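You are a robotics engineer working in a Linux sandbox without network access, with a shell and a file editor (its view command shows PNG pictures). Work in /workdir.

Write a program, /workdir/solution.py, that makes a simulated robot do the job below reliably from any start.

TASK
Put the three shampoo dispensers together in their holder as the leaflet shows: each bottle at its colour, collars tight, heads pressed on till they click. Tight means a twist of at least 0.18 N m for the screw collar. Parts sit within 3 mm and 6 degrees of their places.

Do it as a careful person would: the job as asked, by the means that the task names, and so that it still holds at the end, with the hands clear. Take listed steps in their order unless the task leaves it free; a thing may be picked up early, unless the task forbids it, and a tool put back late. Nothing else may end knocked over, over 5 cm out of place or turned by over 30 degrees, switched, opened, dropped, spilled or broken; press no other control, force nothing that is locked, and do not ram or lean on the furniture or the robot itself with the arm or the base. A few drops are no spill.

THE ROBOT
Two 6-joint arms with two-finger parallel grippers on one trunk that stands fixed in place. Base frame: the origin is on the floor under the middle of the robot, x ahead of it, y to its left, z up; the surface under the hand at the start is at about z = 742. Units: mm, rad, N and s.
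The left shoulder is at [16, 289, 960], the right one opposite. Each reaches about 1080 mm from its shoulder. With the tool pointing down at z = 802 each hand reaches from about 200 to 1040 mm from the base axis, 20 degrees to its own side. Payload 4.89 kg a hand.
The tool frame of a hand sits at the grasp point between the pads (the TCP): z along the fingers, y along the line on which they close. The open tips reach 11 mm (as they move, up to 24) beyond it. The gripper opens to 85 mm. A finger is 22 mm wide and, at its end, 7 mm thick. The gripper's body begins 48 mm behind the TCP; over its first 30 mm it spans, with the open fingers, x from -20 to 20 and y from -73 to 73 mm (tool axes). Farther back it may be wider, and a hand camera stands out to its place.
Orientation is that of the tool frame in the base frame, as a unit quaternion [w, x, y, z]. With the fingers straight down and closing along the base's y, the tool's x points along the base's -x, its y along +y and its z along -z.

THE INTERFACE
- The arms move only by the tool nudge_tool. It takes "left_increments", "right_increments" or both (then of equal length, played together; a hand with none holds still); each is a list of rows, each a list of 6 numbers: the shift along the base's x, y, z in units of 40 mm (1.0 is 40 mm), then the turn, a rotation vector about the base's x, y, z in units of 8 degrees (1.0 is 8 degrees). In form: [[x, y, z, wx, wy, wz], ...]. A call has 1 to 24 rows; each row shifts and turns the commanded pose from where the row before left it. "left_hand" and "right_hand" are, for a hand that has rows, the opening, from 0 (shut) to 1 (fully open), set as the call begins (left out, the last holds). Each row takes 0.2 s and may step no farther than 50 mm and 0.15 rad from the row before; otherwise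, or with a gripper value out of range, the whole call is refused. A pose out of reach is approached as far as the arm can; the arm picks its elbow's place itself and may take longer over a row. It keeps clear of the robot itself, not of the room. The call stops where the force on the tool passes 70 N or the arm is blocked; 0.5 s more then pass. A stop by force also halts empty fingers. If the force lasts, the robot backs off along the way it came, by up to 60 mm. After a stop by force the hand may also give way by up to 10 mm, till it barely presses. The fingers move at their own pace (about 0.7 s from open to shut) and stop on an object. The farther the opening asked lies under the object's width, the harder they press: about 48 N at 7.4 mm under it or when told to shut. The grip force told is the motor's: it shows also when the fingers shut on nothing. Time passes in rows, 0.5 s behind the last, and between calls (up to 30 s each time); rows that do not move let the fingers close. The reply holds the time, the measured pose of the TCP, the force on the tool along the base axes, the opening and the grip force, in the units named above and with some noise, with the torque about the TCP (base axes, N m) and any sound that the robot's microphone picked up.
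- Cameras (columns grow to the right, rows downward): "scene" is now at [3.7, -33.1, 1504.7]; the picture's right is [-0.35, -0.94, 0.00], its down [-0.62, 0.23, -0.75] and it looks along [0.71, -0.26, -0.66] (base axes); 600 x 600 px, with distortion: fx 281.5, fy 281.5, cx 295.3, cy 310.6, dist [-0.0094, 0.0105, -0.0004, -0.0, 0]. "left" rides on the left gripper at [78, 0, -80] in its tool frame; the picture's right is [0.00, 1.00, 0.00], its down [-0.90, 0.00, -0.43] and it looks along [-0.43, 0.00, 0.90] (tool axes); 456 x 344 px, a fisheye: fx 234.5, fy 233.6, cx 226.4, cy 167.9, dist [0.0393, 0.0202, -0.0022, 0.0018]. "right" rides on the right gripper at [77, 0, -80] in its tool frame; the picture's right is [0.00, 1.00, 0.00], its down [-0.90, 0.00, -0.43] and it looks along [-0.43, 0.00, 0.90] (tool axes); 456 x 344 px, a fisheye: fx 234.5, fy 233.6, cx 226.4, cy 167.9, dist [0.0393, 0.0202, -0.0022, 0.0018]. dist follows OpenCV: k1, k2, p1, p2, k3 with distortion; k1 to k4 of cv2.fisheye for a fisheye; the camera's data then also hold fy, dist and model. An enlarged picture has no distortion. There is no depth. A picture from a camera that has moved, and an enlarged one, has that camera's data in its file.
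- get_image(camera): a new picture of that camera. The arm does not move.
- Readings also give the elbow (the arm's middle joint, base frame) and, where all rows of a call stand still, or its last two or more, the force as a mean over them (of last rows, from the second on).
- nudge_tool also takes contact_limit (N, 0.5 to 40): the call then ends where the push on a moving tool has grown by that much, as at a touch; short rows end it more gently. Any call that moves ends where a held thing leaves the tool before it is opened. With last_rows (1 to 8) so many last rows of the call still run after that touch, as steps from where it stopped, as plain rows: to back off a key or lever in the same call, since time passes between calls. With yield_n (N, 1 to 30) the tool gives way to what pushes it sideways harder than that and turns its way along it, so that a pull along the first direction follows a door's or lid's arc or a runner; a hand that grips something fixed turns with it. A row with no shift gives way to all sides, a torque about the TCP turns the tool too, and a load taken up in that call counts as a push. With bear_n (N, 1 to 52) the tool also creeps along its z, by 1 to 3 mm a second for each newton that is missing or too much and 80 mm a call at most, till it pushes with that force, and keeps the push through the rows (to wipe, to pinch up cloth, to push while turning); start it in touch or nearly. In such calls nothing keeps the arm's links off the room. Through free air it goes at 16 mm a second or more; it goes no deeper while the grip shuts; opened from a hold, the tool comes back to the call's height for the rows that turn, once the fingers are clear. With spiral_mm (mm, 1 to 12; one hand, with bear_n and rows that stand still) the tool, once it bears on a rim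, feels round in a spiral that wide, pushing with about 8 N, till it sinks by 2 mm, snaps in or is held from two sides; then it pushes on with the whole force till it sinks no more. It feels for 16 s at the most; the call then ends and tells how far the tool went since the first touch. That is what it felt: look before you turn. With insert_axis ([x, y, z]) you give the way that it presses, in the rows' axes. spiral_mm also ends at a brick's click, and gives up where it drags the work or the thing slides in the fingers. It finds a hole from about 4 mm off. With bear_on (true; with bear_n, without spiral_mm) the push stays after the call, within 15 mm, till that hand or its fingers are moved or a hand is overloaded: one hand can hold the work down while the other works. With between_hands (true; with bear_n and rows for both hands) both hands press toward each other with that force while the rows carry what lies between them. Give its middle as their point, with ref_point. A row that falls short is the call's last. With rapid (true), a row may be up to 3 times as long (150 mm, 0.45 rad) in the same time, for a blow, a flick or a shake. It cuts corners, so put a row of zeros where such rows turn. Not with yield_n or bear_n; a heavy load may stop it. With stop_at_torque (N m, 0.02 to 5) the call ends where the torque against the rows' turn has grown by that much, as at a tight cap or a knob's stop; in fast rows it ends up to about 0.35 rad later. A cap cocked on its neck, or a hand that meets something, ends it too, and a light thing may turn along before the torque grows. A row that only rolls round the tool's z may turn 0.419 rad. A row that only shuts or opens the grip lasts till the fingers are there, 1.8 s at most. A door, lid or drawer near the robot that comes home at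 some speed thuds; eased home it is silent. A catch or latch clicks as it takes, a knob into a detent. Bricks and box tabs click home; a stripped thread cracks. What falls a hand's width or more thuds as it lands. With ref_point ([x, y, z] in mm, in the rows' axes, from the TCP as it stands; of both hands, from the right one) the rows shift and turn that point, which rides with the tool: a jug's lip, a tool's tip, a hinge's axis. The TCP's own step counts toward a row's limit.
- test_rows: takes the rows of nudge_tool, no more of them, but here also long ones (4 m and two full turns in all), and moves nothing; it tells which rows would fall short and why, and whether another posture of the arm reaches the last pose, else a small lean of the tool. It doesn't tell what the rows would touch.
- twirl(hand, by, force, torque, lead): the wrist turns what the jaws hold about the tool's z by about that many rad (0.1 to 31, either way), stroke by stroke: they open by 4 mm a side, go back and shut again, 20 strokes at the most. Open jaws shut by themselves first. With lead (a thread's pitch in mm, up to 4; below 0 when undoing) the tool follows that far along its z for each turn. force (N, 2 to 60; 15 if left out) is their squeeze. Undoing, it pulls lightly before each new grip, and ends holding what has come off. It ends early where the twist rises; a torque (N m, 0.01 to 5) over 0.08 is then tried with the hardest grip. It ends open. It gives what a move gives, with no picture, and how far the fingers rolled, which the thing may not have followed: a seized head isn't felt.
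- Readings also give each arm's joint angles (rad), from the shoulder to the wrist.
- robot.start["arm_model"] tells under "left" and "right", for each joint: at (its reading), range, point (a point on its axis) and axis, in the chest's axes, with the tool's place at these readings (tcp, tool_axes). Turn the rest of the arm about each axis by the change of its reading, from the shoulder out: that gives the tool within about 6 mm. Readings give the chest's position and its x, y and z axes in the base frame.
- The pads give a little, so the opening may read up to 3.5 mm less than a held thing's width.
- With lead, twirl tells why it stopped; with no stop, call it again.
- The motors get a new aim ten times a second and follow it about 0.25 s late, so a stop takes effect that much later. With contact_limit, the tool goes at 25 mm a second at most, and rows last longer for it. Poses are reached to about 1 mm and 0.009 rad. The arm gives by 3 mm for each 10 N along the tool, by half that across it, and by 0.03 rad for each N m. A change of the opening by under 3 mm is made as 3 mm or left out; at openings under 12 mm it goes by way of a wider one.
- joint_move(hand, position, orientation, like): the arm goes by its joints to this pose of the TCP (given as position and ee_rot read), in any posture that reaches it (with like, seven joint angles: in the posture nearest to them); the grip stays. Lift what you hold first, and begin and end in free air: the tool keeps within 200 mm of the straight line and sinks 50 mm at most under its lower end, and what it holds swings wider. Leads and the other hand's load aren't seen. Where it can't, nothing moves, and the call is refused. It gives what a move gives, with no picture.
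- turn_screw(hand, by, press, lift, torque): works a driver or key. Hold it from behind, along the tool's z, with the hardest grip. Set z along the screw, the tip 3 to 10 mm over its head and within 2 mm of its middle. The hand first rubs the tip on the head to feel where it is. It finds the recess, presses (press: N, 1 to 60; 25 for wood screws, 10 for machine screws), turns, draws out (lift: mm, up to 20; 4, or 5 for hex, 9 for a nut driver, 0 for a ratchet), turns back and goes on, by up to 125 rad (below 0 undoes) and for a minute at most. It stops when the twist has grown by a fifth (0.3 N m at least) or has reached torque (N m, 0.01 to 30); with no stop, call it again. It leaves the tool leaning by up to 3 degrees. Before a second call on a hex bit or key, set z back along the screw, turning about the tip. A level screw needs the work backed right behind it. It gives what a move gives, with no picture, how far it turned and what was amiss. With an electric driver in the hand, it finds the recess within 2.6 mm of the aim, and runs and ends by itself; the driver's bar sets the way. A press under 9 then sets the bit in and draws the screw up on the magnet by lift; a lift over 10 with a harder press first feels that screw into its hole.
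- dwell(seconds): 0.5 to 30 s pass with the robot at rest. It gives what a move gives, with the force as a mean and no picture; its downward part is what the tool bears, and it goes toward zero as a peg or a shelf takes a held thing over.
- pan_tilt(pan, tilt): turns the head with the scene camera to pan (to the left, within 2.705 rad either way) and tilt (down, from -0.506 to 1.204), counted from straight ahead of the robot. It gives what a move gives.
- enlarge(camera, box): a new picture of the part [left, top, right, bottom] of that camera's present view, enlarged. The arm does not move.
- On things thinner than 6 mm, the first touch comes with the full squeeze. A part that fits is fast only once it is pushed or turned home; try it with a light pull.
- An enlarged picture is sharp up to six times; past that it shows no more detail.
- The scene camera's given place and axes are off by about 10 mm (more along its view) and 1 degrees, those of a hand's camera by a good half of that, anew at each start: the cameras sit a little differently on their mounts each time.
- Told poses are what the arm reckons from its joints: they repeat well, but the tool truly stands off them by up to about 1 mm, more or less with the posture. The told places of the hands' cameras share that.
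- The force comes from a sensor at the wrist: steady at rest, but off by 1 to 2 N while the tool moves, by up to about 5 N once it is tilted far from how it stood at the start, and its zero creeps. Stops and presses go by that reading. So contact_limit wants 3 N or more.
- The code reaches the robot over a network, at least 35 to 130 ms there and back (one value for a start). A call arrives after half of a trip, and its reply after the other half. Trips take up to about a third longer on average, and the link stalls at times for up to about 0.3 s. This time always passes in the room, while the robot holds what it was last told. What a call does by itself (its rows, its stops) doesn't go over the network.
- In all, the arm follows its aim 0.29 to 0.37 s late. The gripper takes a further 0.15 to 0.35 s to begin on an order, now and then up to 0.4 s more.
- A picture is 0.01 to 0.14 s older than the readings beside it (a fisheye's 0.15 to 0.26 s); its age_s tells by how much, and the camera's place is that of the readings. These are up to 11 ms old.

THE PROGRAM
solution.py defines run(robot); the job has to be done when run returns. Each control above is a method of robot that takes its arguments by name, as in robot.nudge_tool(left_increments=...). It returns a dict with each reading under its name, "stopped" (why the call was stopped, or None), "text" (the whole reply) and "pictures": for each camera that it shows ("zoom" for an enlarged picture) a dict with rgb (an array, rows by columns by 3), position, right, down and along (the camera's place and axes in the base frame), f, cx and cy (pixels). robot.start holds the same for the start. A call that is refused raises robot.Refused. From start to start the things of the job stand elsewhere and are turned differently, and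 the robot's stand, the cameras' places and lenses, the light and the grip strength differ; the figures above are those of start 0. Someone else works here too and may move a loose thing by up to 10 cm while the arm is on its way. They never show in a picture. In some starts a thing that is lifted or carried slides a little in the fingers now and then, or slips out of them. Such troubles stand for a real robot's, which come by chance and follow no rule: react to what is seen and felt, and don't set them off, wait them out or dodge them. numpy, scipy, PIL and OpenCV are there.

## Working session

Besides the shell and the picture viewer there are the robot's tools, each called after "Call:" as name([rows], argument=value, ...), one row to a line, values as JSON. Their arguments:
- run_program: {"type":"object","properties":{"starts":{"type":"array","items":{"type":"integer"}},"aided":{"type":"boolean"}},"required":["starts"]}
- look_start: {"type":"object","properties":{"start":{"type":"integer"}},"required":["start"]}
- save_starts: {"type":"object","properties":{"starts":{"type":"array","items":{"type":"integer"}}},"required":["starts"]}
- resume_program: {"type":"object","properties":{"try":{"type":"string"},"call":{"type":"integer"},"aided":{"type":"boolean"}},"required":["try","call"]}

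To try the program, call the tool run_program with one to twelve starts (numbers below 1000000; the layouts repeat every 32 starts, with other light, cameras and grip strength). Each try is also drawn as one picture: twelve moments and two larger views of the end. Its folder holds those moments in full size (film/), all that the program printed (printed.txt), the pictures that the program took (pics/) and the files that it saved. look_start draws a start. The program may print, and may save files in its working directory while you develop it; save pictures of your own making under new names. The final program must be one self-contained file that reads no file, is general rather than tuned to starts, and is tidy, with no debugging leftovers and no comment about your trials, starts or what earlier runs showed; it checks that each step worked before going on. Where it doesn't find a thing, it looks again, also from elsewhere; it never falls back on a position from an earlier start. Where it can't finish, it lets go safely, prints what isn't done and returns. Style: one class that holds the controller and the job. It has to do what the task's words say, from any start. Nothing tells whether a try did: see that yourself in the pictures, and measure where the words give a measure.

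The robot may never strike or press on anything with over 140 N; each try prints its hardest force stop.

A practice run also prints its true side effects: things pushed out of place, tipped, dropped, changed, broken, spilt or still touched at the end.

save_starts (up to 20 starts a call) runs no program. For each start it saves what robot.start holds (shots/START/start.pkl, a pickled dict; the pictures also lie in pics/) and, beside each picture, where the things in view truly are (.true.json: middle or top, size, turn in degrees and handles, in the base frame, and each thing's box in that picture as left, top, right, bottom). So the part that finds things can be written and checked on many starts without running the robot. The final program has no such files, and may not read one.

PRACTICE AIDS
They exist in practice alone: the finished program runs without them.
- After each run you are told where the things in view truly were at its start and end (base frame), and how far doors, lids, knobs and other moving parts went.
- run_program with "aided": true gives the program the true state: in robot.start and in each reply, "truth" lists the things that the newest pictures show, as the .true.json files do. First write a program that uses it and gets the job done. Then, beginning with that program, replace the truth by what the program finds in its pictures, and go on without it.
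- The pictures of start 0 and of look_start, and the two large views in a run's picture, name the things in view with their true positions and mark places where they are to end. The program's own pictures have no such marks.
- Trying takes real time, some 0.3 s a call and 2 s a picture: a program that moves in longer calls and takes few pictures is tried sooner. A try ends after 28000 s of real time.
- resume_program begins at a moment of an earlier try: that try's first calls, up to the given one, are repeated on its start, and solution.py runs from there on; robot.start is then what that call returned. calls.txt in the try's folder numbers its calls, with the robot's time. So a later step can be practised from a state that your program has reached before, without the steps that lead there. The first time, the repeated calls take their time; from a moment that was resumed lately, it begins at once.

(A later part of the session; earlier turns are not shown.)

```bash
cd /workdir; ls; ls runs | tail -40; cat runs/032_start1046/printed.txt | head -60
```

```text
a.txt
b.txt
base.py
build.sh
cal.pkl
cal0.py
col.py
dev.py
dims.json
dims.py
ed.py
exp.py
fake.py
faults.py
final_v1.py
hp.py
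lg
mont.py
old
ortho.py
pics
pr.sh
resume.py
runs
shots
sol.py
solution.py
src
src_bak_ctx
start0
t.py
t2.py
t_hunt.py
t_turn.py
tq.py
tr
truth.py
v
view011.py
vt.py
x1.py
x_fast.py
027_start11
028_start11
029_start13
029_start17
029_start20
029_start23
029_start6
029_start8
030_start1024
030_start1025
030_start1026
030_start1027
030_start1028
030_start1029
030_start1030
030_start1031
030_start1032
030_start1033
030_start1034
030_start1035
031_start1036
031_start1037
031_start1038
031_start1039
031_start1040
031_start1041
031_start1042
031_start1043
031_start1044
031_start1045
032_start1046
032_start1047
032_start1048
032_start1049
032_start1050
032_start1051
032_start1052
032_start1053
032_start1054
032_start1055
Trying again: the pink head does not sit right.
Trying again: the pink dispenser's place did not look as expected.
Trying again: a collar is not to be seen.
Trying again: a collar is not to be seen.
Trying again: a collar is not to be seen.
Trying again: the right hand was held up on its way.
Trying again: the right hand was held up on its way.
Trying again: the right hand was held up on its way.
Trying again: the right hand was held up on its way.
Trying again: the right hand was held up on its way.
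Giving up: the right hand was held up on its way.
Trying again: the right hand was held up on its way.
Trying again: the right hand was held up on its way.
Trying again: the right hand was held up on its way.
Trying again: the right hand was held up on its way.
Not done on the pink dispenser: collar, head.
Not done on the blue dispenser: head.
Not done on the yellow dispenser: head.
Heads heard to click: 1.
```

```bash
cd /workdir; wc -l src/*.py; cat src/a_head.py src/b_shapes.py
```

```text
  112 src/a_head.py
   66 src/b_shapes.py
  301 src/c_arm.py
  195 src/d_vision.py
  143 src/e_find.py
  505 src/f_job.py
 1322 total
"""Puts three shampoo dispensers together in their holder: bottles, pumps, collars, heads.

Every thing is modelled as a few convex pieces. Their edges are searched for and fitted in the
pictures, and the same pieces tell what hides what and where the arms must not go.
Lengths are in mm, angles in degrees unless noted, and poses are 4 x 4 matrices in the base frame.
"""
from itertools import islice, permutations, product
from types import SimpleNamespace as Record

import cv2
import numpy as np
from numpy.linalg import inv, norm
from scipy.optimize import least_squares
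from scipy.spatial import ConvexHull
from scipy.spatial.transform import Rotation


def pose(shift=(0, 0, 0), turn=(0, 0, 0)):
    """The pose with this position and this rotation vector."""
    matrix = np.eye(4)
    matrix[:3, :3] = cv2.Rodrigues(np.radians(turn))[0]
    matrix[:3, 3] = shift
    return matrix


def raised(height):
    return pose((0, 0, height))


def spun(angle):
    return pose(turn=(0, 0, angle))


def attitude(heading, lean):
    """A tool that points down, leant about its closing line; with lean above 0 its camera is underneath."""
    return spun(heading) @ pose(turn=(0, 180 - lean, 0))


def turn_between(start, end):
    """The rotation vector that takes one pose to another."""
    return Rotation.from_matrix(end[..., :3, :3] @ start[..., :3, :3].swapaxes(-1, -2)).as_rotvec(degrees=True)


def placed(frame, points):
    """Points given in a frame (or in a stack of frames), as seen from outside it."""
    return np.atleast_2d(points) @ frame[..., :3, :3].swapaxes(-1, -2) + frame[..., None, :3, 3]


def unit(vectors):
    return vectors / (norm(vectors, axis=-1, keepdims=True) + 1e-9)


def grid(half, step):
    """Level offsets that cover a square, the nearest first."""
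    line = np.arange(-np.ceil(half / step - 0.5), half / step + 0.5) * step
    points = np.stack(np.meshgrid(line, line, 0.0), -1).reshape(-1, 3)
    return points[np.argsort(norm(points, axis=1), kind="stable")]


def loft(*sections):
    """Corners of a solid through sections (z, radius) or (z, corner radius, half x, half y)."""
    angles = np.radians(np.arange(3.75, 360, 7.5))
    circle = np.c_[np.cos(angles), np.sin(angles)]
    rings = [(circle * r + np.sign(circle) * (np.array(half or r) - r), z) for z, r, *half in sections]
    return np.unique(np.vstack([np.insert(ring, 2, z, axis=1) for ring, z in rings]), axis=0)


def block(xs, ys, zs):
    return np.array(list(product(xs, ys, zs)), float)


def ring(radius, z, facing=1):
    """A circle drawn on a face that looks up or down."""
    angles = np.radians(np.arange(0, 360, 7.5))
    return np.c_[radius * np.cos(angles), radius * np.sin(angles), 0 * angles + z], (0, 0, facing)


def patch(frame, half_x, half_y):
    """A rectangle drawn in the xy plane of a frame."""
    return placed(frame, block((-half_x, half_x), (-half_y, half_y), [0])[[0, 1, 3, 2]]), frame[:3, 2]


def model(pieces, marks=(), step=3, crisp=True, shown=0.6, **facts):
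    """A shape: the planes of its pieces, fewer planes that bound them, and points along its edges.

    marks are outlines drawn on its faces; without crisp, they are the only edges to be trusted.
    """
    sides = [attitude(a, lean)[:3, 2] for a in range(0, 360, 45) for lean in (0, 45, 90, 135, 180)]
    planes, bounds, edges = [], [], []
    for corners in pieces:
        hull = ConvexHull(corners)
        planes.append(np.unique(hull.equations.round(4), axis=0))
        ways = np.unique(np.vstack([sides, planes[-1][:0 if len(planes[-1]) > 8 else 8, :3]]).round(4), axis=0)
        bounds.append(np.c_[ways, -(corners @ ways.T).max(0)])
        for face, (triangle, beside) in enumerate(zip(hull.simplices, hull.neighbors)):
            for k, other in enumerate(beside):
                normals = hull.equations[[face, other], :3]
                if crisp and other > face and normals[0] @ normals[1] < 0.9999:
                    edges.append((*corners[np.delete(triangle, k)], *normals))
    for line, normal in marks:
        edges += [(a, b, normal, normal) for a, b in zip(line, np.roll(line, 1, axis=0))]
    samples = []
    for a, b, first, second in edges:
        count = int(np.ceil(norm(b - a) / step))
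        samples += [(a + (b - a) * (i + 0.5) / count, (b - a) / count, first, second) for i in range(count)]
    samples, corners = np.array(samples), np.vstack(pieces)
    skin = samples[np.unique((samples[:, 0] / 15).round(), axis=0, return_index=True)[1], 0]
    middle = np.array([0, 0, corners[:, 2].max() / 2])
    return Record(planes=planes, bounds=bounds, samples=samples, corners=corners, skin=skin, middle=middle,
                  radius=norm(corners - middle, axis=1).max(), step=step, shown=shown, **facts)


HANDS = {"left": 1, "right": -1}
HUES = {"pink": 320, "blue": 215, "yellow": 53}
POCKETS = {"pink": -82, "blue": 0, "yellow": 82}
HEADINGS = np.arange(0, 360, 15)
LEANS = np.array([-55, -45, -35, -25, -12, 0, 12, 25, 35, 45, 55, 65])
UPRIGHT = (0, 0, 0)

# spots: points that show a colour (None: the thing's own); shown: the share of them that has to be seen.
# rests: the ways it can lie, upright first, as (x, y, z turns; the period of its looks about the vertical).
# bands: where it may be gripped, as (lowest and highest free level, width, its middle's x, headings).
# seat: its height over the thing below when set on; depth: how far it dips over or into that thing.
# play: about how far off its seat it may stand (three shifts, three turns).
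BOTTLE = model(
    [loft((0, 8.3, 24.2, 24.2), (3, 8.3, 24.9, 24.9), (96.6, 8.3, 24.9, 24.9), (100.5, 8.3, 23.8, 23.8),
          (102.5, 8.2, 22.5, 22.5), (107.1, 13.6)), loft((107.1, 13.6), (123.2, 13.6), (124, 12.7))],
    [ring(9.6, 124), ring(8.05, 122.5)]
    + [patch(spun(a) @ pose((0, -25.1, 67.4), (90, 0, 0)), 15.1, 22.05) for a in range(0, 360, 90)],
    step=4, name="bottle", spots=[((x, y, 98), None) for x in (-14, 14) for y in (-14, 14)],
    rests=[(UPRIGHT, 90), ((0, 90, 0), 360)],
    bands=[(80, 44, 50, 0, (0, 90, 180, 270)), (109, 128, 27, 0, HEADINGS)],
    seat=10, depth=30, play=(1, 1, 0.5, 0, 0, 3))
PUMP = model(
    [loft((0, 3.55), (78, 3.55)), loft((78, 3.55), (86, 7.5), (112, 7.5)), loft((112, 13), (114, 13)),
     loft((114, 6), (142.8, 6), (144, 4.8))],
    name="pump", spots=[((0, 0, z), None) for z in (95, 130)],
    rests=[(UPRIGHT, 0), ((0, 85, 0), 360)], bands=[(120, 142, 12, 0, HEADINGS)],
    seat=12, depth=112, play=(1, 1, 0.5, 0, 0, 0))
COLLAR = model(
    [loft((0, 18.17), (17, 18.17), (18, 17.2))], [ring(6.85, 18), ring(14.5, 0, -1)],
    name="collar", spots=[((0, 0, 9), None)],
    rests=[(UPRIGHT, 0), ((0, 90, 0), 360), ((0, 180, 0), 0)], bands=[(3, 15, 36, 0, HEADINGS)],
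    seat=108, depth=36, play=(1, 1, 4, 0, 0, 0))
HEAD = model(
    [loft((0, 12.5), (20, 12.55), (22, 10.55)),
     loft(*[(17.05 + side * z, r, 15.4 + r, 2.95 + r)
            for z, r in ((3.4, 0.4), (3, 1.1), (2.3, 1.5)) for side in (-1, 1)]) + (17, 0, 0)],
    [ring(6.3, 0, -1)],
    name="head", spots=[((0, 0, 14), None), ((26, 0, 17), None)],
    rests=[(UPRIGHT, 360), ((90, 14, 0), 360), ((-90, 14, 0), 360), ((180, 0, 0), 360)],
    bands=[(4, 18, 25, 0, (345, 0, 15, 165, 180, 195)), (4, 19.5, 46, 10.8, (75, 105, 255, 285))],
    seat=131, depth=13, play=(1, 1, 4, 4, 4, 3))
ORDER = BOTTLE, PUMP, COLLAR, HEAD
HOLDER = model(
    [block((-125, 125), (-45, 45), (0, 40))],
    [patch(pose((x, y, 40.3)), 27, 5) for x in POCKETS.values() for y in (-36, 36)],
    step=4, crisp=False, shown=0.45, name="holder", rests=[(UPRIGHT, 360)],
    spots=[((x, y, 40), colour) for colour, x in POCKETS.items() for y in (-36, 36)])
LEAFLET = model(
    [np.r_[block((-210, 210), (-96, -93), [3]), block((-210, 210), (55, 58), [265])],
     block((-210, 210), (-96, 96), (0, 3))]
    + [np.r_[block((x, x + 3), (-93, 85), [3]), block((x, x + 3), [23], [204])] for x in (-128, 125)],
    step=10, name="leaflet", spots=[], rests=[(UPRIGHT, 360)])
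TRAY = model(
    [loft((0, 10, 130, 160), (14, 10, 130, 160))], step=10, name="tray", rests=[(UPRIGHT, 180)],
    spots=[(way * (130 + out, 160 + out, 0), shade)
           for way in grid(1, 1)[1:] for out, shade in ((-22, "dark"), (22, "light"))])
RIM = model([block((-130, 130), (side * 155, side * 160), (0, 14)) for side in (-1, 1)]
            + [block((side * 125, side * 130), (-160, 160), (0, 14)) for side in (-1, 1)], step=100)
SOCKET = model([loft((0, 8.5), (55, 8.5))])
FINGER = model([block((-11.5, 11.5), (-0.5, 8), (-38, 1)),
                np.r_[block((-12, 12), (0, 14), [-20]), block((-20, 20), (-12, 30), [-62])]])
# The wall at the end of the bench, with its drawers and switches, as it stands to the leaflet.
WALL = model([block((-900, -585), (-900, 900), (0, 1200)), block((-900, -450), (185, 900), (250, 680)),
              block((-900, -500), (-220, 120), (520, 800))], step=500)
```

```bash
cd /workdir; cat src/c_arm.py
```

```text
class Assembler:
    """The controller and the job. A step that fails raises RuntimeError and is tried anew."""

    ARM_BASE = np.array([60, 420, 960.2])
    JOINT_LIMITS = (-1.6, -1.2, 0.22, -0.95, -1.1, -2.95), (1.6, 1.9, 2.3, 1.25, 1.1, 2.95)
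    PARKED = np.array([(0, 0.1, 0.45, 0, 0, 0)])
    MATCH = 0.52            # share of a model's edges that a picture has to bear out
    STAND_OFF = 60          # from where a hand looks at what it is about to grip
    LIFT = 72               # how far a part is lifted straight up
    HOVER = 14              # gap under a part before it is lowered
    THREAD_PITCH = 3
    COLLAR_HOME = 111       # a tight collar's foot over its bottle's
    TIGHT = 0.18            # N m
    PRESS_LIMIT = 55        # N, the most that a head is pressed with before it clicks
    PRESS_HOME = 30         # N, what it is pressed home with after that

    def __init__(self, robot):
        self.robot = robot
        self.reading = dict(robot.start)
        self.lens = robot.start["pictures"]
        self.mount = {hand: inv(self.tool(hand)) @ self.camera_pose(self.lens[hand]) for hand in HANDS}
        self.mount_error = {camera: np.eye(4) for camera in self.lens}
        self.table = 742.0
        self.holder, self.leaflet = self.new(HOLDER), self.new(LEAFLET)
        self.trays = [self.new(TRAY) for _ in range(2)]
        self.parts = [self.new(BOTTLE, colour) for colour in HUES]
        self.parts += [self.new(*kind) for kind in ((PUMP, "white"), (COLLAR, "black"), (HEAD, "white")) for _ in HUES]
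        self.fixtures = []
        self.held = None
        self.active, self.way_out = None, None
        self.twists, self.clicks = {}, 0
        self.setbacks = 0
        self.chance = np.random.default_rng(0)

    # ---------------------------------------------------------------- what is known of the things

    @staticmethod
    def new(shape, colour=None, at=None):
        """A thing. stack: the colour of the dispenser it is set into; fast: it needs no more work there."""
        return Record(shape=shape, colour=colour, pose=at, stack=None, fast=False, fallen=False, last_seen=None,
                      view=None)

    def known(self, but=()):
        things = [self.holder, self.leaflet, *self.parts, *self.fixtures]
        return [thing for thing in things if thing.pose is not None and not any(thing is other for other in but)]

    def stacked(self, colour=None):
        """The parts set into one dispenser, or into any, from the bottom up."""
        return [part for part in self.parts if part.stack and colour in (None, part.stack)]

    @staticmethod
    def middle(thing):
        return placed(thing.pose, thing.shape.middle)[0]

    @staticmethod
    def carry(things, to):
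        """Moves things as one body, so that the first comes to a pose."""
        for thing in things[1:]:
            thing.pose = to @ inv(things[0].pose) @ thing.pose
        things[0].pose = to

    @staticmethod
    def level(frame, position=None):
        """A pose stood exactly upright, where it is or at another position."""
        yaw = np.degrees(np.arctan2(frame[1, 0], frame[0, 0]))
        return pose(frame[:3, 3] if position is None else position, (0, 0, yaw))

    @staticmethod
    def rests(shape):
        """The poses in which a shape lies with its middle over the origin, each with its period."""
        found = []
        for (x, y, z), period in shape.rests:
            turned = spun(z) @ pose(turn=(0, y, 0)) @ pose(turn=(x, 0, 0)) @ pose(-shape.middle)
            found.append((raised(-placed(turned, shape.corners)[:, 2].min()) @ turned, period))
        return found

    def ground(self, point):
        """The point of the table or tray under a point."""
        on_tray = any((abs(placed(inv(tray.pose), point)[0, :2]) < (130, 160)).all()
                      for tray in self.trays if tray.pose is not None)
        return np.r_[point[:2], self.table + 4 * on_tray]

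    @staticmethod
    def distance(points, things, within=110):
        """About how far each point is from the nearest of the things."""
        gaps = np.full(len(points), float(within))
        for thing in things:
            local, corners = placed(inv(thing.pose), points), thing.shape.corners
            near = ((local > corners.min(0) - within) & (local < corners.max(0) + within)).all(1)
            for planes in thing.shape.bounds:
                gaps[near] = np.minimum(gaps[near], (local[near] @ planes[:, :3].T + planes[:, 3]).max(1))
        return gaps

    # ---------------------------------------------------------------- the arms' geometry

    @staticmethod
    def tip(opening):
        """How far the finger tips reach beyond the TCP."""
        return np.sqrt(57.15 ** 2 - (opening / 2 - 5) ** 2) - 32.5

    def joints(self, hand, tools):
        """Swing, shoulder, elbow, pitch, tilt and roll (rad, as of a left arm); stretched for poses out of reach."""
        mirror = np.diag([1, HANDS[hand], 1, 1])
        x, y, z, tcp = np.moveaxis((mirror @ tools.reshape(-1, 4, 4) @ mirror)[:, :3], -1, 0)
        wrist = tcp - 242 * z - self.ARM_BASE
        with np.errstate(invalid="ignore"):
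            swing = np.arctan2(wrist[:, 1], wrist[:, 0]) + np.arcsin(134 / norm(wrist[:, :2], axis=1))
            out = np.c_[np.cos(swing), np.sin(swing), 0 * swing]
            side = np.cross((0, 0, 1), out)
            link = unit(np.cross(z, side))
            far, high = ((wrist - 100 * link) * out).sum(1), (wrist - 100 * link)[:, 2]
            elbow = np.arccos(np.minimum((far ** 2 + high ** 2 - 425 ** 2 - 392 ** 2) / (2 * 425 * 392), 1))
        shoulder = np.arctan2(far, high) - np.arctan2(392 * np.sin(elbow), 425 + 392 * np.cos(elbow))
        return np.c_[swing, shoulder, elbow, np.arctan2(link[:, 2], (link * out).sum(1)),
                     np.arcsin((z * side).sum(1)), np.arctan2(-(link * y).sum(1), -(link * x).sum(1))]

    def posture(self, hand, joints):
        """The tool poses at these joint angles, and the centres and radii of balls that cover the arm."""
        cos, sin = np.cos(joints.T)[..., None], np.sin(joints.T)[..., None]
        up, bend = np.array([0, 0, 1]), joints[:, 1:2] + joints[:, 2:3]
        out = np.hstack([cos[0], sin[0], 0 * cos[0]])
        side = np.cross(up, out)
        elbow = self.ARM_BASE + 425 * (out * sin[1] + up * cos[1])
        forearm = 392 * (out * np.sin(bend) + up * np.cos(bend))
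        link = out * cos[3] + up * sin[3]
        z = (out * sin[3] - up * cos[3]) * cos[4] + side * sin[4]
        x = -link * cos[5] - np.cross(link, z) * sin[5]
        wrist = elbow + forearm - 134 * side + 100 * link
        tools = np.tile(np.eye(4), (len(joints), 1, 1))
        tools[:, :3] = np.stack([x, np.cross(z, x), z, wrist + 242 * z], -1)
        centres = [elbow + forearm * k / 8 - 10 * side for k in range(9)]
        centres += [elbow - 140 * side, elbow + forearm - 70 * side, wrist - 100 * link, wrist]
        mirror = np.diag([1, HANDS[hand], 1, 1])
        return mirror @ tools @ mirror, np.stack(centres, 1) @ mirror[:3, :3], np.r_[62, [54] * 7, 60, 75, 60, 64, 64]

    def fingers(self, tool, opening):
        return [self.new(FINGER, at=tool @ spun(a) @ pose((0, opening / 2, self.tip(opening)))) for a in (0, 180)]

    def gripper(self, opening):
        """Balls (x, y, z, radius) that cover the gripper and its camera, in the tool frame."""
        tip, pad = self.tip(opening), opening / 2
        finger = [(x, pad + 4, tip - z, 5) for x in (-7, 7) for z in (4, 12)]
        finger += [(0, pad + 6, tip - 24, 13), (0, pad + 10, tip - 42, 17), (0, pad / 2 + 28, tip - 62, 24)]
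        body = [(0, 0, -85, 46), (0, 0, -130, 60), (0, 0, -180, 54), (48, 0, -98, 22), (83, 0, -91, 36)]
        return np.vstack([finger, np.multiply(finger, (1, -1, 1, 1)), body])

    def crowding(self, hand, joints, opening, but=(), laden=False):
        """How near the arm comes to things at each set of joint angles; infinite where it would touch."""
        balls = self.gripper(opening)
        if self.held:
            but = (*but, self.held.part)
        if laden:
            balls = np.vstack([balls, np.insert(placed(self.held.grip, self.held.part.shape.skin), 3, 9, axis=1)])
        tools, arm, radii = self.posture(hand, joints)
        centres, radii = np.hstack([arm, placed(tools, balls[:, :3])]), np.r_[radii, balls[:, 3]]
        gaps = self.distance(centres.reshape(-1, 3), self.known(but)).reshape(centres.shape[:2])
        other = next(name for name in HANDS if name != hand)
        resting = placed(self.tool(other), [(0, 0, -40), (0, 0, -140), (0, 0, -240), (90, 0, -100), (100, 0, -240)])
        floor = self.table + (280 if self.leaflet.pose is None else 0)
        to_other = norm(centres[:, :, None] - resting, axis=3).min(2) - 85
        gaps = np.min([gaps, centres[..., 2] - floor, to_other], 0) - radii
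        return np.where(gaps > 0, 0.3 * np.exp(-abs(gaps) / (3 + radii / 6)), np.inf).sum(1)

    def strain(self, hand, tools, opening, but=(), laden=False):
        """How near each tool pose comes to things and to the arm's limits; infinite where it can't be taken."""
        joints = self.joints(hand, tools)
        usable = ((joints > self.JOINT_LIMITS[0]) & (joints < self.JOINT_LIMITS[1])).all(1)
        stretched, wound = np.maximum(0.55 - joints[:, 2], 0), np.maximum(abs(joints[:, 5]) - 2.7, 0)
        costs = np.where(usable, 3 * (stretched + wound), np.inf)
        costs[usable] += self.crowding(hand, joints[usable], opening, but, laden)
        return costs

    def effort(self, hand, tools):
        """A small cost for changing hands and for turning the tool far."""
        return 0.3 * (hand != self.active) + norm(turn_between(self.tool(hand), tools), axis=1) / 250

    def varied(self, costs):
        """Costs with some chance added after setbacks, so that a step is not tried the same way again."""
        return costs + self.chance.random(costs.shape) * min(self.setbacks / 2, 2)

    # ---------------------------------------------------------------- moving

    def call(self, control, **arguments):
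        try:
            reply = getattr(self.robot, control)(**arguments)
        except self.robot.Refused as refusal:
            raise RuntimeError(f"{control} was refused: {refusal}") from refusal
        self.reading.update(reply)
        self.clicks += "snap" in str(reply.get("heard"))
        if self.held:
            self.held.part.pose = self.tool(self.held.hand) @ self.held.grip
        return reply

    def tool(self, hand):
        turn = Rotation.from_quat(np.roll(self.reading[hand + "_ee_rot"], -1))
        return pose(self.reading[hand + "_position"], turn.as_rotvec(degrees=True))

    def opening(self, hand):
        return self.reading[hand + "_gripper_width"]

    def carries(self, hand):
        return bool(self.held) and self.held.hand == hand

    def play(self, hand, path, opening=None, still=0, **options):
        """Moves a hand by the steps between the poses of a path; returns the last reply."""
        path = np.array([*path, *[path[-1]] * still])
        rows = np.c_[np.diff(path[:, :3, 3], axis=0) / 40, turn_between(path[:-1], path[1:]) / 8].round(6).tolist()
        if opening is not None and not self.carries(hand):
            options[hand + "_hand"] = float(np.clip(opening / 85, 0, 1))
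        for first in range(0, len(rows), 24):
            reply = self.call("nudge_tool", **{hand + "_increments": rows[first:first + 24]}, **options)
            self.check_hold()
            if reply["stopped"]:
                break
        return reply

    def line(self, hand, goal, step=25, start=None, **options):
        """Moves a hand straight to a pose, or by as much as that lies from the given start."""
        start = self.tool(hand) if start is None else start
        shift, turn = (goal - start)[:3, 3], turn_between(start, goal)
        shares = np.linspace(0, 1, int(max(norm(shift) / step, norm(turn) / 6)) + 2)
        about = pose(-start[:3, 3]) @ start
        return self.play(hand, [pose(start[:3, 3] + shift * k, turn * k) @ about for k in shares], **options)

    def shift(self, hand, by, **options):
        return self.line(hand, pose(by), start=np.eye(4), **options)

    def settle(self, hand, goal, **options):
        """Moves a hand straight to a pose in free air, and shifts it till its tips or its load's foot are there."""
        point, tolerance = (self.held.grip, 0.7) if self.held else (raised(20), 1.2)
        stopped = self.line(hand, goal, still=1, **options)["stopped"]
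        for _ in range(3):
            miss = ((goal - self.tool(hand)) @ point)[:3, 3]
            if stopped or norm(miss) > 5:
                raise RuntimeError(f"the {hand} hand did not get to its place")
            if norm(miss * (1, 1, 0.5)) < tolerance:
                break
            stopped = self.shift(hand, miss, still=1)["stopped"]

    def grip(self, hand, opening):
        return self.play(hand, [np.eye(4)], opening, still=1)

    def route(self, hand, goal, opening):
        """A free way to a tool pose, led by the joints; the arm lifts at either end and swings aside if it must."""
        ends = self.joints(hand, np.array([self.tool(hand), goal]))
        best, least, (swing, shoulder) = None, np.inf, np.eye(6)[:2]
        heights = (0, 0.05, 0.12, 0.2, 0.32, 0.5)
        for *lifts, aside in sorted(product(heights, heights, (0, -0.12, -0.25, 0.15)), key=lambda way: norm(way, 1)):
            detour = 3 * (sum(lifts) + abs(aside))
            if detour > least:
                break
            first, last = ends - np.outer(lifts, shoulder)
            stops = [ends[0], first, (first + last) / 2 + aside * swing, last, ends[1]]
            legs = [np.linspace(a, b, int(np.ceil(norm((b - a) * (80, 70, 40, 25, 25, 18)))), False)
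                    for a, b in zip(stops, stops[1:])]
            path = np.vstack([*legs, ends[1]])
            costs = self.crowding(hand, path, opening, laden=self.carries(hand))
            leaving = min(np.isfinite(costs).argmax(), len(legs[0]) + 1)
            cost = detour + costs[leaving:].sum() / 8
            if cost < least:
                best, least = path, cost
        if best is None:
            raise RuntimeError(f"there is no free way for the {hand} hand")
        return self.posture(hand, best)[0]

    def travel(self, hand, goal, opening=None):
        """Takes a hand round whatever is in the way to a pose, after parking the other one."""
        self.withdraw()
        if self.active != hand:
            self.park()
        self.active = hand
        path = self.route(hand, goal, max(self.opening(hand), opening or 0))
        rows = [path[0]]
        for here, ahead in zip(path, path[1:]):
            if norm((ahead - rows[-1])[:3, 3]) > 44 or norm(turn_between(rows[-1], ahead)) > 8.3:
                rows.append(here)
        if self.play(hand, [*rows, goal], opening, still=2)["stopped"] or norm((goal - self.tool(hand))[:3, 3]) > 10:
            raise RuntimeError(f"the {hand} hand was held up on its way")

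    def withdraw(self):
        """Backs the working hand out of where it has reached in: upward with a part, else along its opened fingers."""
        opening, self.way_out = self.way_out, None
        if opening is None:
            return
        if self.held:
            self.shift(self.active, (0, 0, max(self.held.clear - self.held.part.pose[2, 3], 0)), step=12)
        else:
            self.grip(self.active, opening)
            self.shift(self.active, -self.STAND_OFF * self.tool(self.active)[:3, 2], step=15, still=2)

    def park(self):
        """Lifts the working hand high over the bench, out of the head's view and of the other hand's way."""
        if self.active:
            self.travel(self.active, self.posture(self.active, self.PARKED)[0][0])
        self.active = None

    def raise_hands(self):
        for self.active in HANDS:
            self.shift(self.active, (0, 0, max(self.table + 360 - self.tool(self.active)[2, 3], 0)), step=40)
            self.park()
```

```bash
cd /workdir; cat src/d_vision.py src/e_find.py
```

```text
    # ---------------------------------------------------------------- reading pictures

    @staticmethod
    def camera_pose(picture):
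        axes = Rotation.from_matrix(np.c_[picture["right"], picture["down"], picture["along"]])
        return pose(picture["position"], axes.as_rotvec(degrees=True))

    def look(self, camera, point, radius):
        """An enlarged picture of what lies within a radius of a point."""
        lens = self.lens[camera]
        centre, size = np.array([lens["cx"], lens["cy"]]), np.array(lens["rgb"].shape[1::-1])
        if camera == "scene":
            x, y, z = local = point - lens["position"]
            self.call("pan_tilt", pan=float(np.arctan2(y, x)), tilt=float(min(np.arctan2(-z, np.hypot(x, y)), 1.2)))
            self.call("dwell", seconds=0.5)
            half = lens["f"] * radius / norm(local)
        else:
            local = placed(inv(self.tool(camera) @ self.mount[camera] @ self.mount_error[camera]), point)[0]
            centre = centre + lens["f"] * np.arccos(unit(local)[2]) * unit(local[:2])
            half = lens["f"] * np.arctan(radius / norm(local))
        half = int(np.clip(half, 36, size.min() / 2 - 1))
        centre = np.clip(centre, half, size - 1 - half).astype(int)
        reply = self.call("enlarge", camera=camera, box=np.r_[centre - half, centre + half].tolist())
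        return self.make_view(camera, reply["pictures"]["zoom"], point)

    def make_view(self, camera, picture, aim):
        """A picture with its camera, its colours, its field of edge directions and the fingers that stand in it."""
        rgb = cv2.GaussianBlur(np.asarray(picture["rgb"], np.float32), (0, 0), 0.9)
        dx, dy = (cv2.Scharr(rgb, cv2.CV_32F, k, 1 - k, scale=1 / 32) for k in (1, 0))
        field = np.dstack([(dx * dx - dy * dy).sum(2), (2 * dx * dy).sum(2), (dx * dx + dy * dy).sum(2)])
        fingers = self.fingers(self.tool(camera), self.opening(camera)) if camera in HANDS else []
        cast = np.median((rgb + 1) / (rgb.mean(2, keepdims=True) + 1), axis=(0, 1))
        return Record(camera=camera, told=self.camera_pose(picture), f=picture["f"], size=np.array(rgb.shape[1::-1]),
                      centre=np.array([picture["cx"], picture["cy"]]), aim=aim, fingers=fingers, field=field,
                      hsv=cv2.cvtColor(cv2.blur(rgb / cast, (3, 3)), cv2.COLOR_RGB2HSV),
                      grain=12 * np.percentile(field[..., 2], 20) + 0.5)

    def eye(self, view):
        return view.told @ self.mount_error[view.camera]

    def project(self, view, points):
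        eye = self.eye(view).astype(np.float32)
        local = (points.astype(np.float32) - eye[:3, 3]) @ eye[:3, :3]
        return local[..., :2] / np.maximum(local[..., 2:], 1) * np.float32(view.f) + view.centre.astype(np.float32)

    def sample(self, view, image, points):
        """The values of an image where a table of points appears."""
        return cv2.remap(image, self.project(view, points), None, cv2.INTER_LINEAR)

    @staticmethod
    def in_sight(points, eye, things, margin=1):
        """Which points can be seen from the eye past these things, each taken larger by the margin."""
        free = np.ones(len(points), bool)
        for thing in things:
            local = placed(inv(thing.pose), np.vstack([points, eye]))
            starts, rays = local[:-1], local[-1] - local[:-1]
            near = norm(np.cross(starts - thing.shape.middle, unit(rays)), axis=1) < thing.shape.radius
            for planes in thing.shape.planes if near.any() else ():
                slope = rays[near] @ planes[:, :3].T + 1e-9
                cut = -(starts[near] @ planes[:, :3].T + planes[:, 3] - margin) / slope
                enter, leave = np.where(slope < 0, cut, 0).max(1), np.where(slope > 0, cut, 1).min(1)
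                free[near] &= np.maximum(enter, 0) >= leave
        return free

    def outline(self, thing, eye):
        """Points and pieces of line along the edges that a thing turns to the eye."""
        points, lines, first, second = (thing.shape.samples @ thing.pose[:3, :3].T).swapaxes(0, 1)
        points = points + thing.pose[:3, 3]
        front, back = (((eye - points) * normal).sum(1) > 0 for normal in (first, second))
        bend = (first * second).sum(1)
        drawn = bend > 0.9999
        keep = (front != back) | front & (drawn | (bend < 0.85))
        keep[keep] = self.in_sight((points + 2 * first * drawn[:, None])[keep], eye, [thing], -0.3)
        return points[keep], lines[keep]

    def seen_edges(self, things, view):
        """The edges of things in a view: points, the way across each, their lengths, and the share in sight."""
        eye = self.eye(view)[:3, 3]
        outlines = [self.outline(thing, eye) for thing in things]
        points, lines = (np.vstack(part) for part in zip(*outlines))
        across = np.cross(lines, unit(points - eye))
        pixels = self.project(view, points)
        seen = ((pixels > 3) & (pixels < view.size - 4)).all(1)
        seen &= self.in_sight(points, eye, self.known(things) + view.fingers)
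        if len(things) > 1:
            seen &= self.in_sight(points, eye, things, -0.3)
        length = norm(across, axis=1)
        return points[seen], unit(across[seen]), length[seen], length[seen].sum() / length[:len(outlines[0][0])].sum()

    def edge_weights(self, view, points, across):
        """What to multiply the edge field by to get the strength of edges that run as these do."""
        along = np.cross(across, unit(points - self.eye(view)[:3, 3]))
        x, y = unit(self.project(view, points + along) - self.project(view, points)).T
        return np.c_[y * y - x * x, -2 * x * y]

    def match(self, view, points, across, blur):
        """How far across each model edge the picture has an edge, and how sure that is."""
        pixel = norm(points.mean(0) - self.eye(view)[:3, 3]) / view.f
        blur = max(blur, 0.9 * pixel, 0.2)
        offsets = np.arange(-3 * blur, 3.01 * blur, 3 * blur / np.ceil(4 * blur / pixel))
        field = self.sample(view, view.field, points[:, None] + offsets[:, None] * across[:, None])
        power = np.maximum((field[..., :2] * self.edge_weights(view, points, across)[:, None]).sum(2), 0)
        before, at, after = power[:, :-2], power[:, 1:-1], power[:, 2:]
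        peak = (at > before) & (at >= after)
        between = peak * (after - before) / (4 * at - 2 * before - 2 * after + 1e-6)
        where = offsets[1:-1] + between * (offsets[1] - offsets[0])
        weight = peak * at ** 2 / (at ** 2 + view.grain ** 2) * np.exp(-0.5 * (where / blur) ** 2)
        return (weight * where).sum(1) / (weight.sum(1) + 1e-9), weight.max(1), blur

    def fit(self, things, views, spread, tries=1, axes=np.eye(4), blur=None):
        """Moves things as one body till their edges lie on those of the views; returns the share that do.

        Where that is too small for a match, the things stay where they were.
        spread: how far off the pose may be (three shifts, three turns), in the base's or the given axes.
        tries: from how many poses within that spread the fit sets out.
        blur: how far from its place an edge is looked for at first.
        """
        frame = pose(self.middle(things[0]) - axes[:3, 3]) @ axes
        starts = [inv(frame) @ thing.pose for thing in things]
        spread = np.maximum(spread, 1e-3)
        blurs = np.r_[np.geomspace(blur or 0.7 * things[0].shape.step, 0.25, 8), 0.2, 0.2]

        def apply(change):
            for thing, start in zip(things, starts):
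                thing.pose = frame @ pose(change[:3], change[3:]) @ start

        results = []
        for attempt in range(tries):
            change = self.chance.normal(size=6) * spread * (attempt > 1)
            for blur in blurs[4 * (attempt == 1):]:
                apply(change)
                normal, gradient, found, total = np.diag(spread ** -2), -change / spread ** 2, 0, 1e-9
                for view in views:
                    points, across, length, share = self.seen_edges(things, view)
                    if len(points) < 12:
                        continue
                    offset, sure, width = self.match(view, points, across, blur)
                    lever = np.radians(np.cross(points - self.middle(things[0]), across))
                    rows = np.c_[across @ frame[:3, :3], lever @ frame[:3, :3]]
                    weighted = rows.T * (60 * sure * length / length.sum() / width ** 2)
                    normal, gradient = normal + weighted @ rows, gradient + weighted @ offset
                    found, total = found + sure @ length, total + length.sum() * max(1, 0.2 / share)
                change = change + np.linalg.solve(normal, gradient)
            results.append((found / total - 0.003 * norm(change / spread) ** 2, change))
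        score, change = max(results, key=lambda result: result[0])
        apply(change * (score > self.MATCH))
        return score

    def colour_share(self, thing, view, shifts=np.zeros((1, 3))):
        """The share of a thing's spots that show its colours, for each shift of the thing."""
        if not thing.shape.spots:
            return np.ones(len(shifts))
        spots, colours = zip(*thing.shape.spots)
        values = self.sample(view, view.hsv, placed(thing.pose, np.array(spots))[:, None] + shifts)
        level, good = values[..., 2].mean(0), []
        for colour, (hue, saturation, value) in zip(colours, values.swapaxes(1, 2)):
            colour = colour or thing.colour
            if colour in HUES:
                good.append((abs((hue - HUES[colour] + 180) % 360 - 180) < 30) & (saturation > 0.17))
            else:
                good.append({"white": (value > 60) & (saturation < 0.35),
                             "black": (value < 150) & (value * saturation < 40),
                             "dark": value < 0.87 * level, "light": value > 1.05 * level}[colour])
        return np.mean(good, axis=0)

    def candidates(self, thing, view, centre, half, rests):
        """Poses round a centre, resting in one of the given ways, whose outlines the view bears out best."""
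        shape, eye = thing.shape, self.eye(view)[:3, 3]
        distance = norm(centre - eye)
        field = cv2.GaussianBlur(view.field, (0, 0), max(0.3 * shape.step * view.f / distance, 0.6))
        field = field[..., :2] / (field[..., 2:] + view.grain)
        tile = 2 * half / (2 * np.ceil(half / (0.35 * distance) - 0.5) + 1)
        shifts, found = grid(tile / 2, shape.step), []
        for corner, (rest, period) in product(centre + grid(half - 1, tile), rests):
            for yaw in np.linspace(0, period, int(np.radians(period) * shape.radius / shape.step / 2.2) + 1, False):
                probe = Record(shape=shape, colour=thing.colour, pose=pose(corner, (0, 0, yaw)) @ rest)
                tried = shifts[self.colour_share(probe, view, shifts) > shape.shown]
                if not len(tried):
                    continue
                points, lines = self.outline(probe, eye)
                across = np.cross(lines, unit(points - eye))
                run = np.cumsum(norm(across, axis=1))
                chosen = np.searchsorted(run, (np.arange(60) + 0.5) / 60 * run[-1])
                weights = self.edge_weights(view, points[chosen], unit(across[chosen]))
                values = self.sample(view, field, np.float32(points[chosen]) + np.float32(tried[:, None]))
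                scores = values.reshape(len(tried), -1) @ weights.ravel() / 60
                found += [(scores[k], tried[k], probe.pose) for k in np.argsort(-scores)[:60] if scores[k] > 0.2]
        best = []
        for score, shift, start in sorted(found, key=lambda entry: -entry[0]):
            trial = pose(shift) @ start
            close = [other for other in best if norm(placed(trial - other, shape.middle)) < 2.5 * shape.step]
            if len(close) <= len(rests) and all(norm((trial - other)[:3, :3]) > 0.6 for other in close):
                best.append(trial)
                yield trial

    # ---------------------------------------------------------------- finding things

    def detect(self, thing, views, half, rough=False, witnesses=()):
        """Searches views for a thing, round the points they aim at.

        rough: heights and camera aren't well known. witnesses: further views that have to bear a find out.
        """
        shape, whole = thing.shape, [thing] + self.stacked() * (thing is self.holder)
        tilt = 8 if thing.fallen else 1 if rough else 0.3
        spread = (20, 20, 20 if rough else 6 if thing.fallen else 1, tilt, tilt, 10)
        rests = self.rests(shape)[:None if thing.fallen else 1]
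        rivals = self.trays if shape is TRAY else [] if shape is HOLDER else [self.holder, *self.parts]
        rivals = [other for other in rivals if other is not thing and other.pose is not None]

        def likely(trial, eye):
            if shape is LEAFLET:
                return trial[:3, 1] @ self.holder.pose[:3, 1] > 0.5
            middle = placed(trial, shape.middle)
            if thing.fallen and not self.in_sight(middle, eye, [self.leaflet, self.holder])[0]:
                return False
            return self.distance(middle, rivals)[0] > 3

        best, found = self.MATCH, thing.pose
        for view in views:
            centre, eye = self.ground(view.aim), self.eye(view)[:3, 3]
            trials = (trial for trial in self.candidates(thing, view, centre, half, rests) if likely(trial, eye))
            for trial in islice(trials, 4 + 4 * len(rests)):
                spot = np.r_[placed(trial, shape.middle)[0, :2], centre[2]]
                self.carry(whole, pose((spot - eye) * (self.ground(spot) - spot)[2] / (spot - eye)[2]) @ trial)
                score = self.fit(whole, [view, *witnesses], spread) - max(0.6 - self.seen_edges(whole, view)[3], 0)
                score -= max(shape.shown + 0.1 - self.colour_share(thing, view)[0], 0)
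                if score > best and likely(thing.pose, eye):
                    best, found, thing.view = score, thing.pose, view
        self.carry(whole, found)
        return best > self.MATCH

    def vantages(self, hand, point, distance):
        """Tool poses from which the hand's camera has a point in clear view, the camera's poses, and their costs."""
        tools = np.array([attitude(heading, lean) for heading in HEADINGS for lean in LEANS[LEANS < 40]])
        tools[:, :3, 3] = point - placed(tools @ self.mount[hand], np.array([0, -0.1 * distance, distance]))[:, 0]
        eyes, costs = tools @ self.mount[hand], self.strain(hand, tools, 85, laden=self.carries(hand))
        costs[(tools[:, 2, 3] < self.table + (340 if self.carries(hand) else 205)) | (tools[:, 0, 3] < 400)] = np.inf
        around = point + grid(distance / 8, distance / 8) + (0, 0, 25)
        for k in np.flatnonzero(np.isfinite(costs) & (self.leaflet.pose is not None)):
            costs[k] += 6 * np.mean(~self.in_sight(around, eyes[k, :3, 3], [self.leaflet]))
        return tools, eyes, self.varied(costs)

    def views(self, point, reach, count):
        """Pictures of what lies within reach of a point, taken from above by the hands, each from another side."""
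        stations = [(self.tool(hand) @ self.mount[hand])[:3, 3] for hand in HANDS]
        for _ in range(count):
            choices = []
            for hand in HANDS:
                tools, eyes, costs = self.vantages(hand, point, max(1.4 * reach, 460 if self.carries(hand) else 330))
                costs += 3 * (1 + eyes[:, 2, 2]) + self.effort(hand, tools)
                for station in stations:
                    costs += 2 * np.exp(-norm(eyes[:, :3, 3] - station, axis=1) / 120)
                choices.append((costs.min(), hand, tools[costs.argmin()]))
            cost, hand, tool = min(choices)
            if np.isfinite(cost):
                self.travel(hand, tool, 85)
                stations.append((tool @ self.mount[hand])[:3, 3])
                yield self.look(hand, point, reach)

    def seek(self, thing, centre, half, looks=2, rough=False):
        """Looks with the hands for a thing round a centre."""
        views = self.views(self.ground(centre) + thing.shape.middle, half + thing.shape.radius, looks)
        return any(self.detect(thing, [view], half, rough) for view in views)

    def calibrate(self, hand):
        """Finds how a hand's camera sits on its mount, and the holder, from views of the holder's stripes."""
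        centre = placed(self.holder.pose, np.array([0, 0, 40]))[0]
        near, far = self.vantages(hand, centre, 250), self.vantages(hand, centre, 330)
        tools, eyes, costs = (np.concatenate(both) for both in zip(near, far))
        usable = costs < costs.min() + 0.7 + self.setbacks / 4
        tools, eyes = tools[usable], eyes[usable]
        if len(tools) < 7:
            raise RuntimeError(f"the {hand} camera cannot be brought to the holder")
        traits, chosen = np.c_[eyes[:, :3, 3] / 150, eyes[:, :3, 0]], [eyes[:, 2, 2].argmin()]
        while len(chosen) < 7:
            chosen.append(norm(traits[:, None] - traits[chosen], axis=2).min(1).argmax())
        sightings, stripes = [], HOLDER.samples[::4, 0]
        for tool in tools[chosen][self.joints(hand, tools[chosen])[:, 5].argsort()]:
            self.travel(hand, tool, 85)
            view = self.look(hand, centre, 160)
            self.detect(self.holder, [view], 70, rough=True)
            if self.fit([self.holder], [view], (5, 5, 8, 2, 2, 2), tries=12) > 0.75:
                sightings.append((view, self.project(view, placed(self.holder.pose, stripes))))
                self.table = self.holder.pose[2, 3]
        start = self.level(self.holder.pose)

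        def misfit(change):
            self.mount_error[hand] = pose(change[:3], change[3:6])
            self.holder.pose = start @ pose(change[6:9], (0, 0, change[9]))
            errors = [self.project(view, placed(self.holder.pose, stripes)) - seen for view, seen in sightings]
            return np.r_[np.ravel(errors), change[:6] / (4, 4, 8, 0.6, 0.6, 0.6)]

        bias = np.full(10, 100.0)       # the solver's trial steps are relative, so it cannot set out from zero
        errors = misfit(least_squares(lambda x: misfit(x - bias), bias, loss="soft_l1", diff_step=1e-4).x - bias)
        if len(sightings) < 5 or np.percentile(abs(errors), 95) > 2.5:
            raise RuntimeError("the views of the holder do not agree")
        self.table = self.holder.pose[2, 3]

    def place_wall(self, gap):
        """Puts the wall where it belongs to the leaflet, but no nearer than the gap to the arms as they are parked."""
        wall = self.new(WALL, at=self.level(self.leaflet.pose))
        for hand in HANDS:
            _, (centres,), radii = self.posture(hand, self.PARKED)
            wall.pose = wall.pose @ pose((min(0, *self.distance(centres, [wall]) - radii - gap), 0, 0))
        self.fixtures = [wall]

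    def find_bench(self):
        """Finds about where the holder and the leaflet stand; the leaflet, as the highest thing, with two cameras."""
        ahead = placed(spun(np.degrees(self.robot.start["head pan, tilt"][0])), (830, 0, self.table))[0]
        if not any(self.spot(self.holder, centre, 200) or self.seek(self.holder, centre, 200, 1, rough=True)
                   for centre in ahead + grid(220, 220)[[0, 1, 4, 0, 2, 3]]):
            raise RuntimeError("the holder is not to be seen")
        for centre in placed(self.holder.pose, grid(120, 120) + (0, 260, 0)):
            if self.spot(self.leaflet, centre, 160):
                self.place_wall(30)
                face, self.leaflet.pose = placed(self.leaflet.pose, (0, -70, 130))[0], None
                if any(self.detect(self.leaflet, [view], 170, rough=True) for view in self.views(face, 370, 2)):
                    return self.place_wall(25)
        raise RuntimeError("the leaflet is not to be seen")

    def find_parts(self):
        """Finds the leaflet again, now with a calibrated camera, the trays in front of it and the parts on them."""
        self.detect(self.leaflet, [self.leaflet.view], 170)
        self.place_wall(5)
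        for tray, side in zip(self.trays, (-1, 1)):
            centres = placed(self.leaflet.pose, grid(130, 130) + (300 * side, -280, 0))
            if not any(self.seek(tray, centre, 90) for centre in centres):
                raise RuntimeError("a tray is not to be seen")
        self.fixtures += [self.new(RIM, at=tray.pose) for tray in self.trays]
        for part in self.parts:
            if self.detect(part, [tray.view for tray in self.trays], 200) and part.shape is PUMP:
                self.fixtures.append(self.new(SOCKET, at=part.pose))

    def spot(self, thing, centre, half):
        """Looks with the head for a thing round a centre."""
        view = self.look("scene", self.ground(centre) + thing.shape.middle, half + 0.8 * thing.shape.radius)
        return self.detect(thing, [view], half, rough=True)
```

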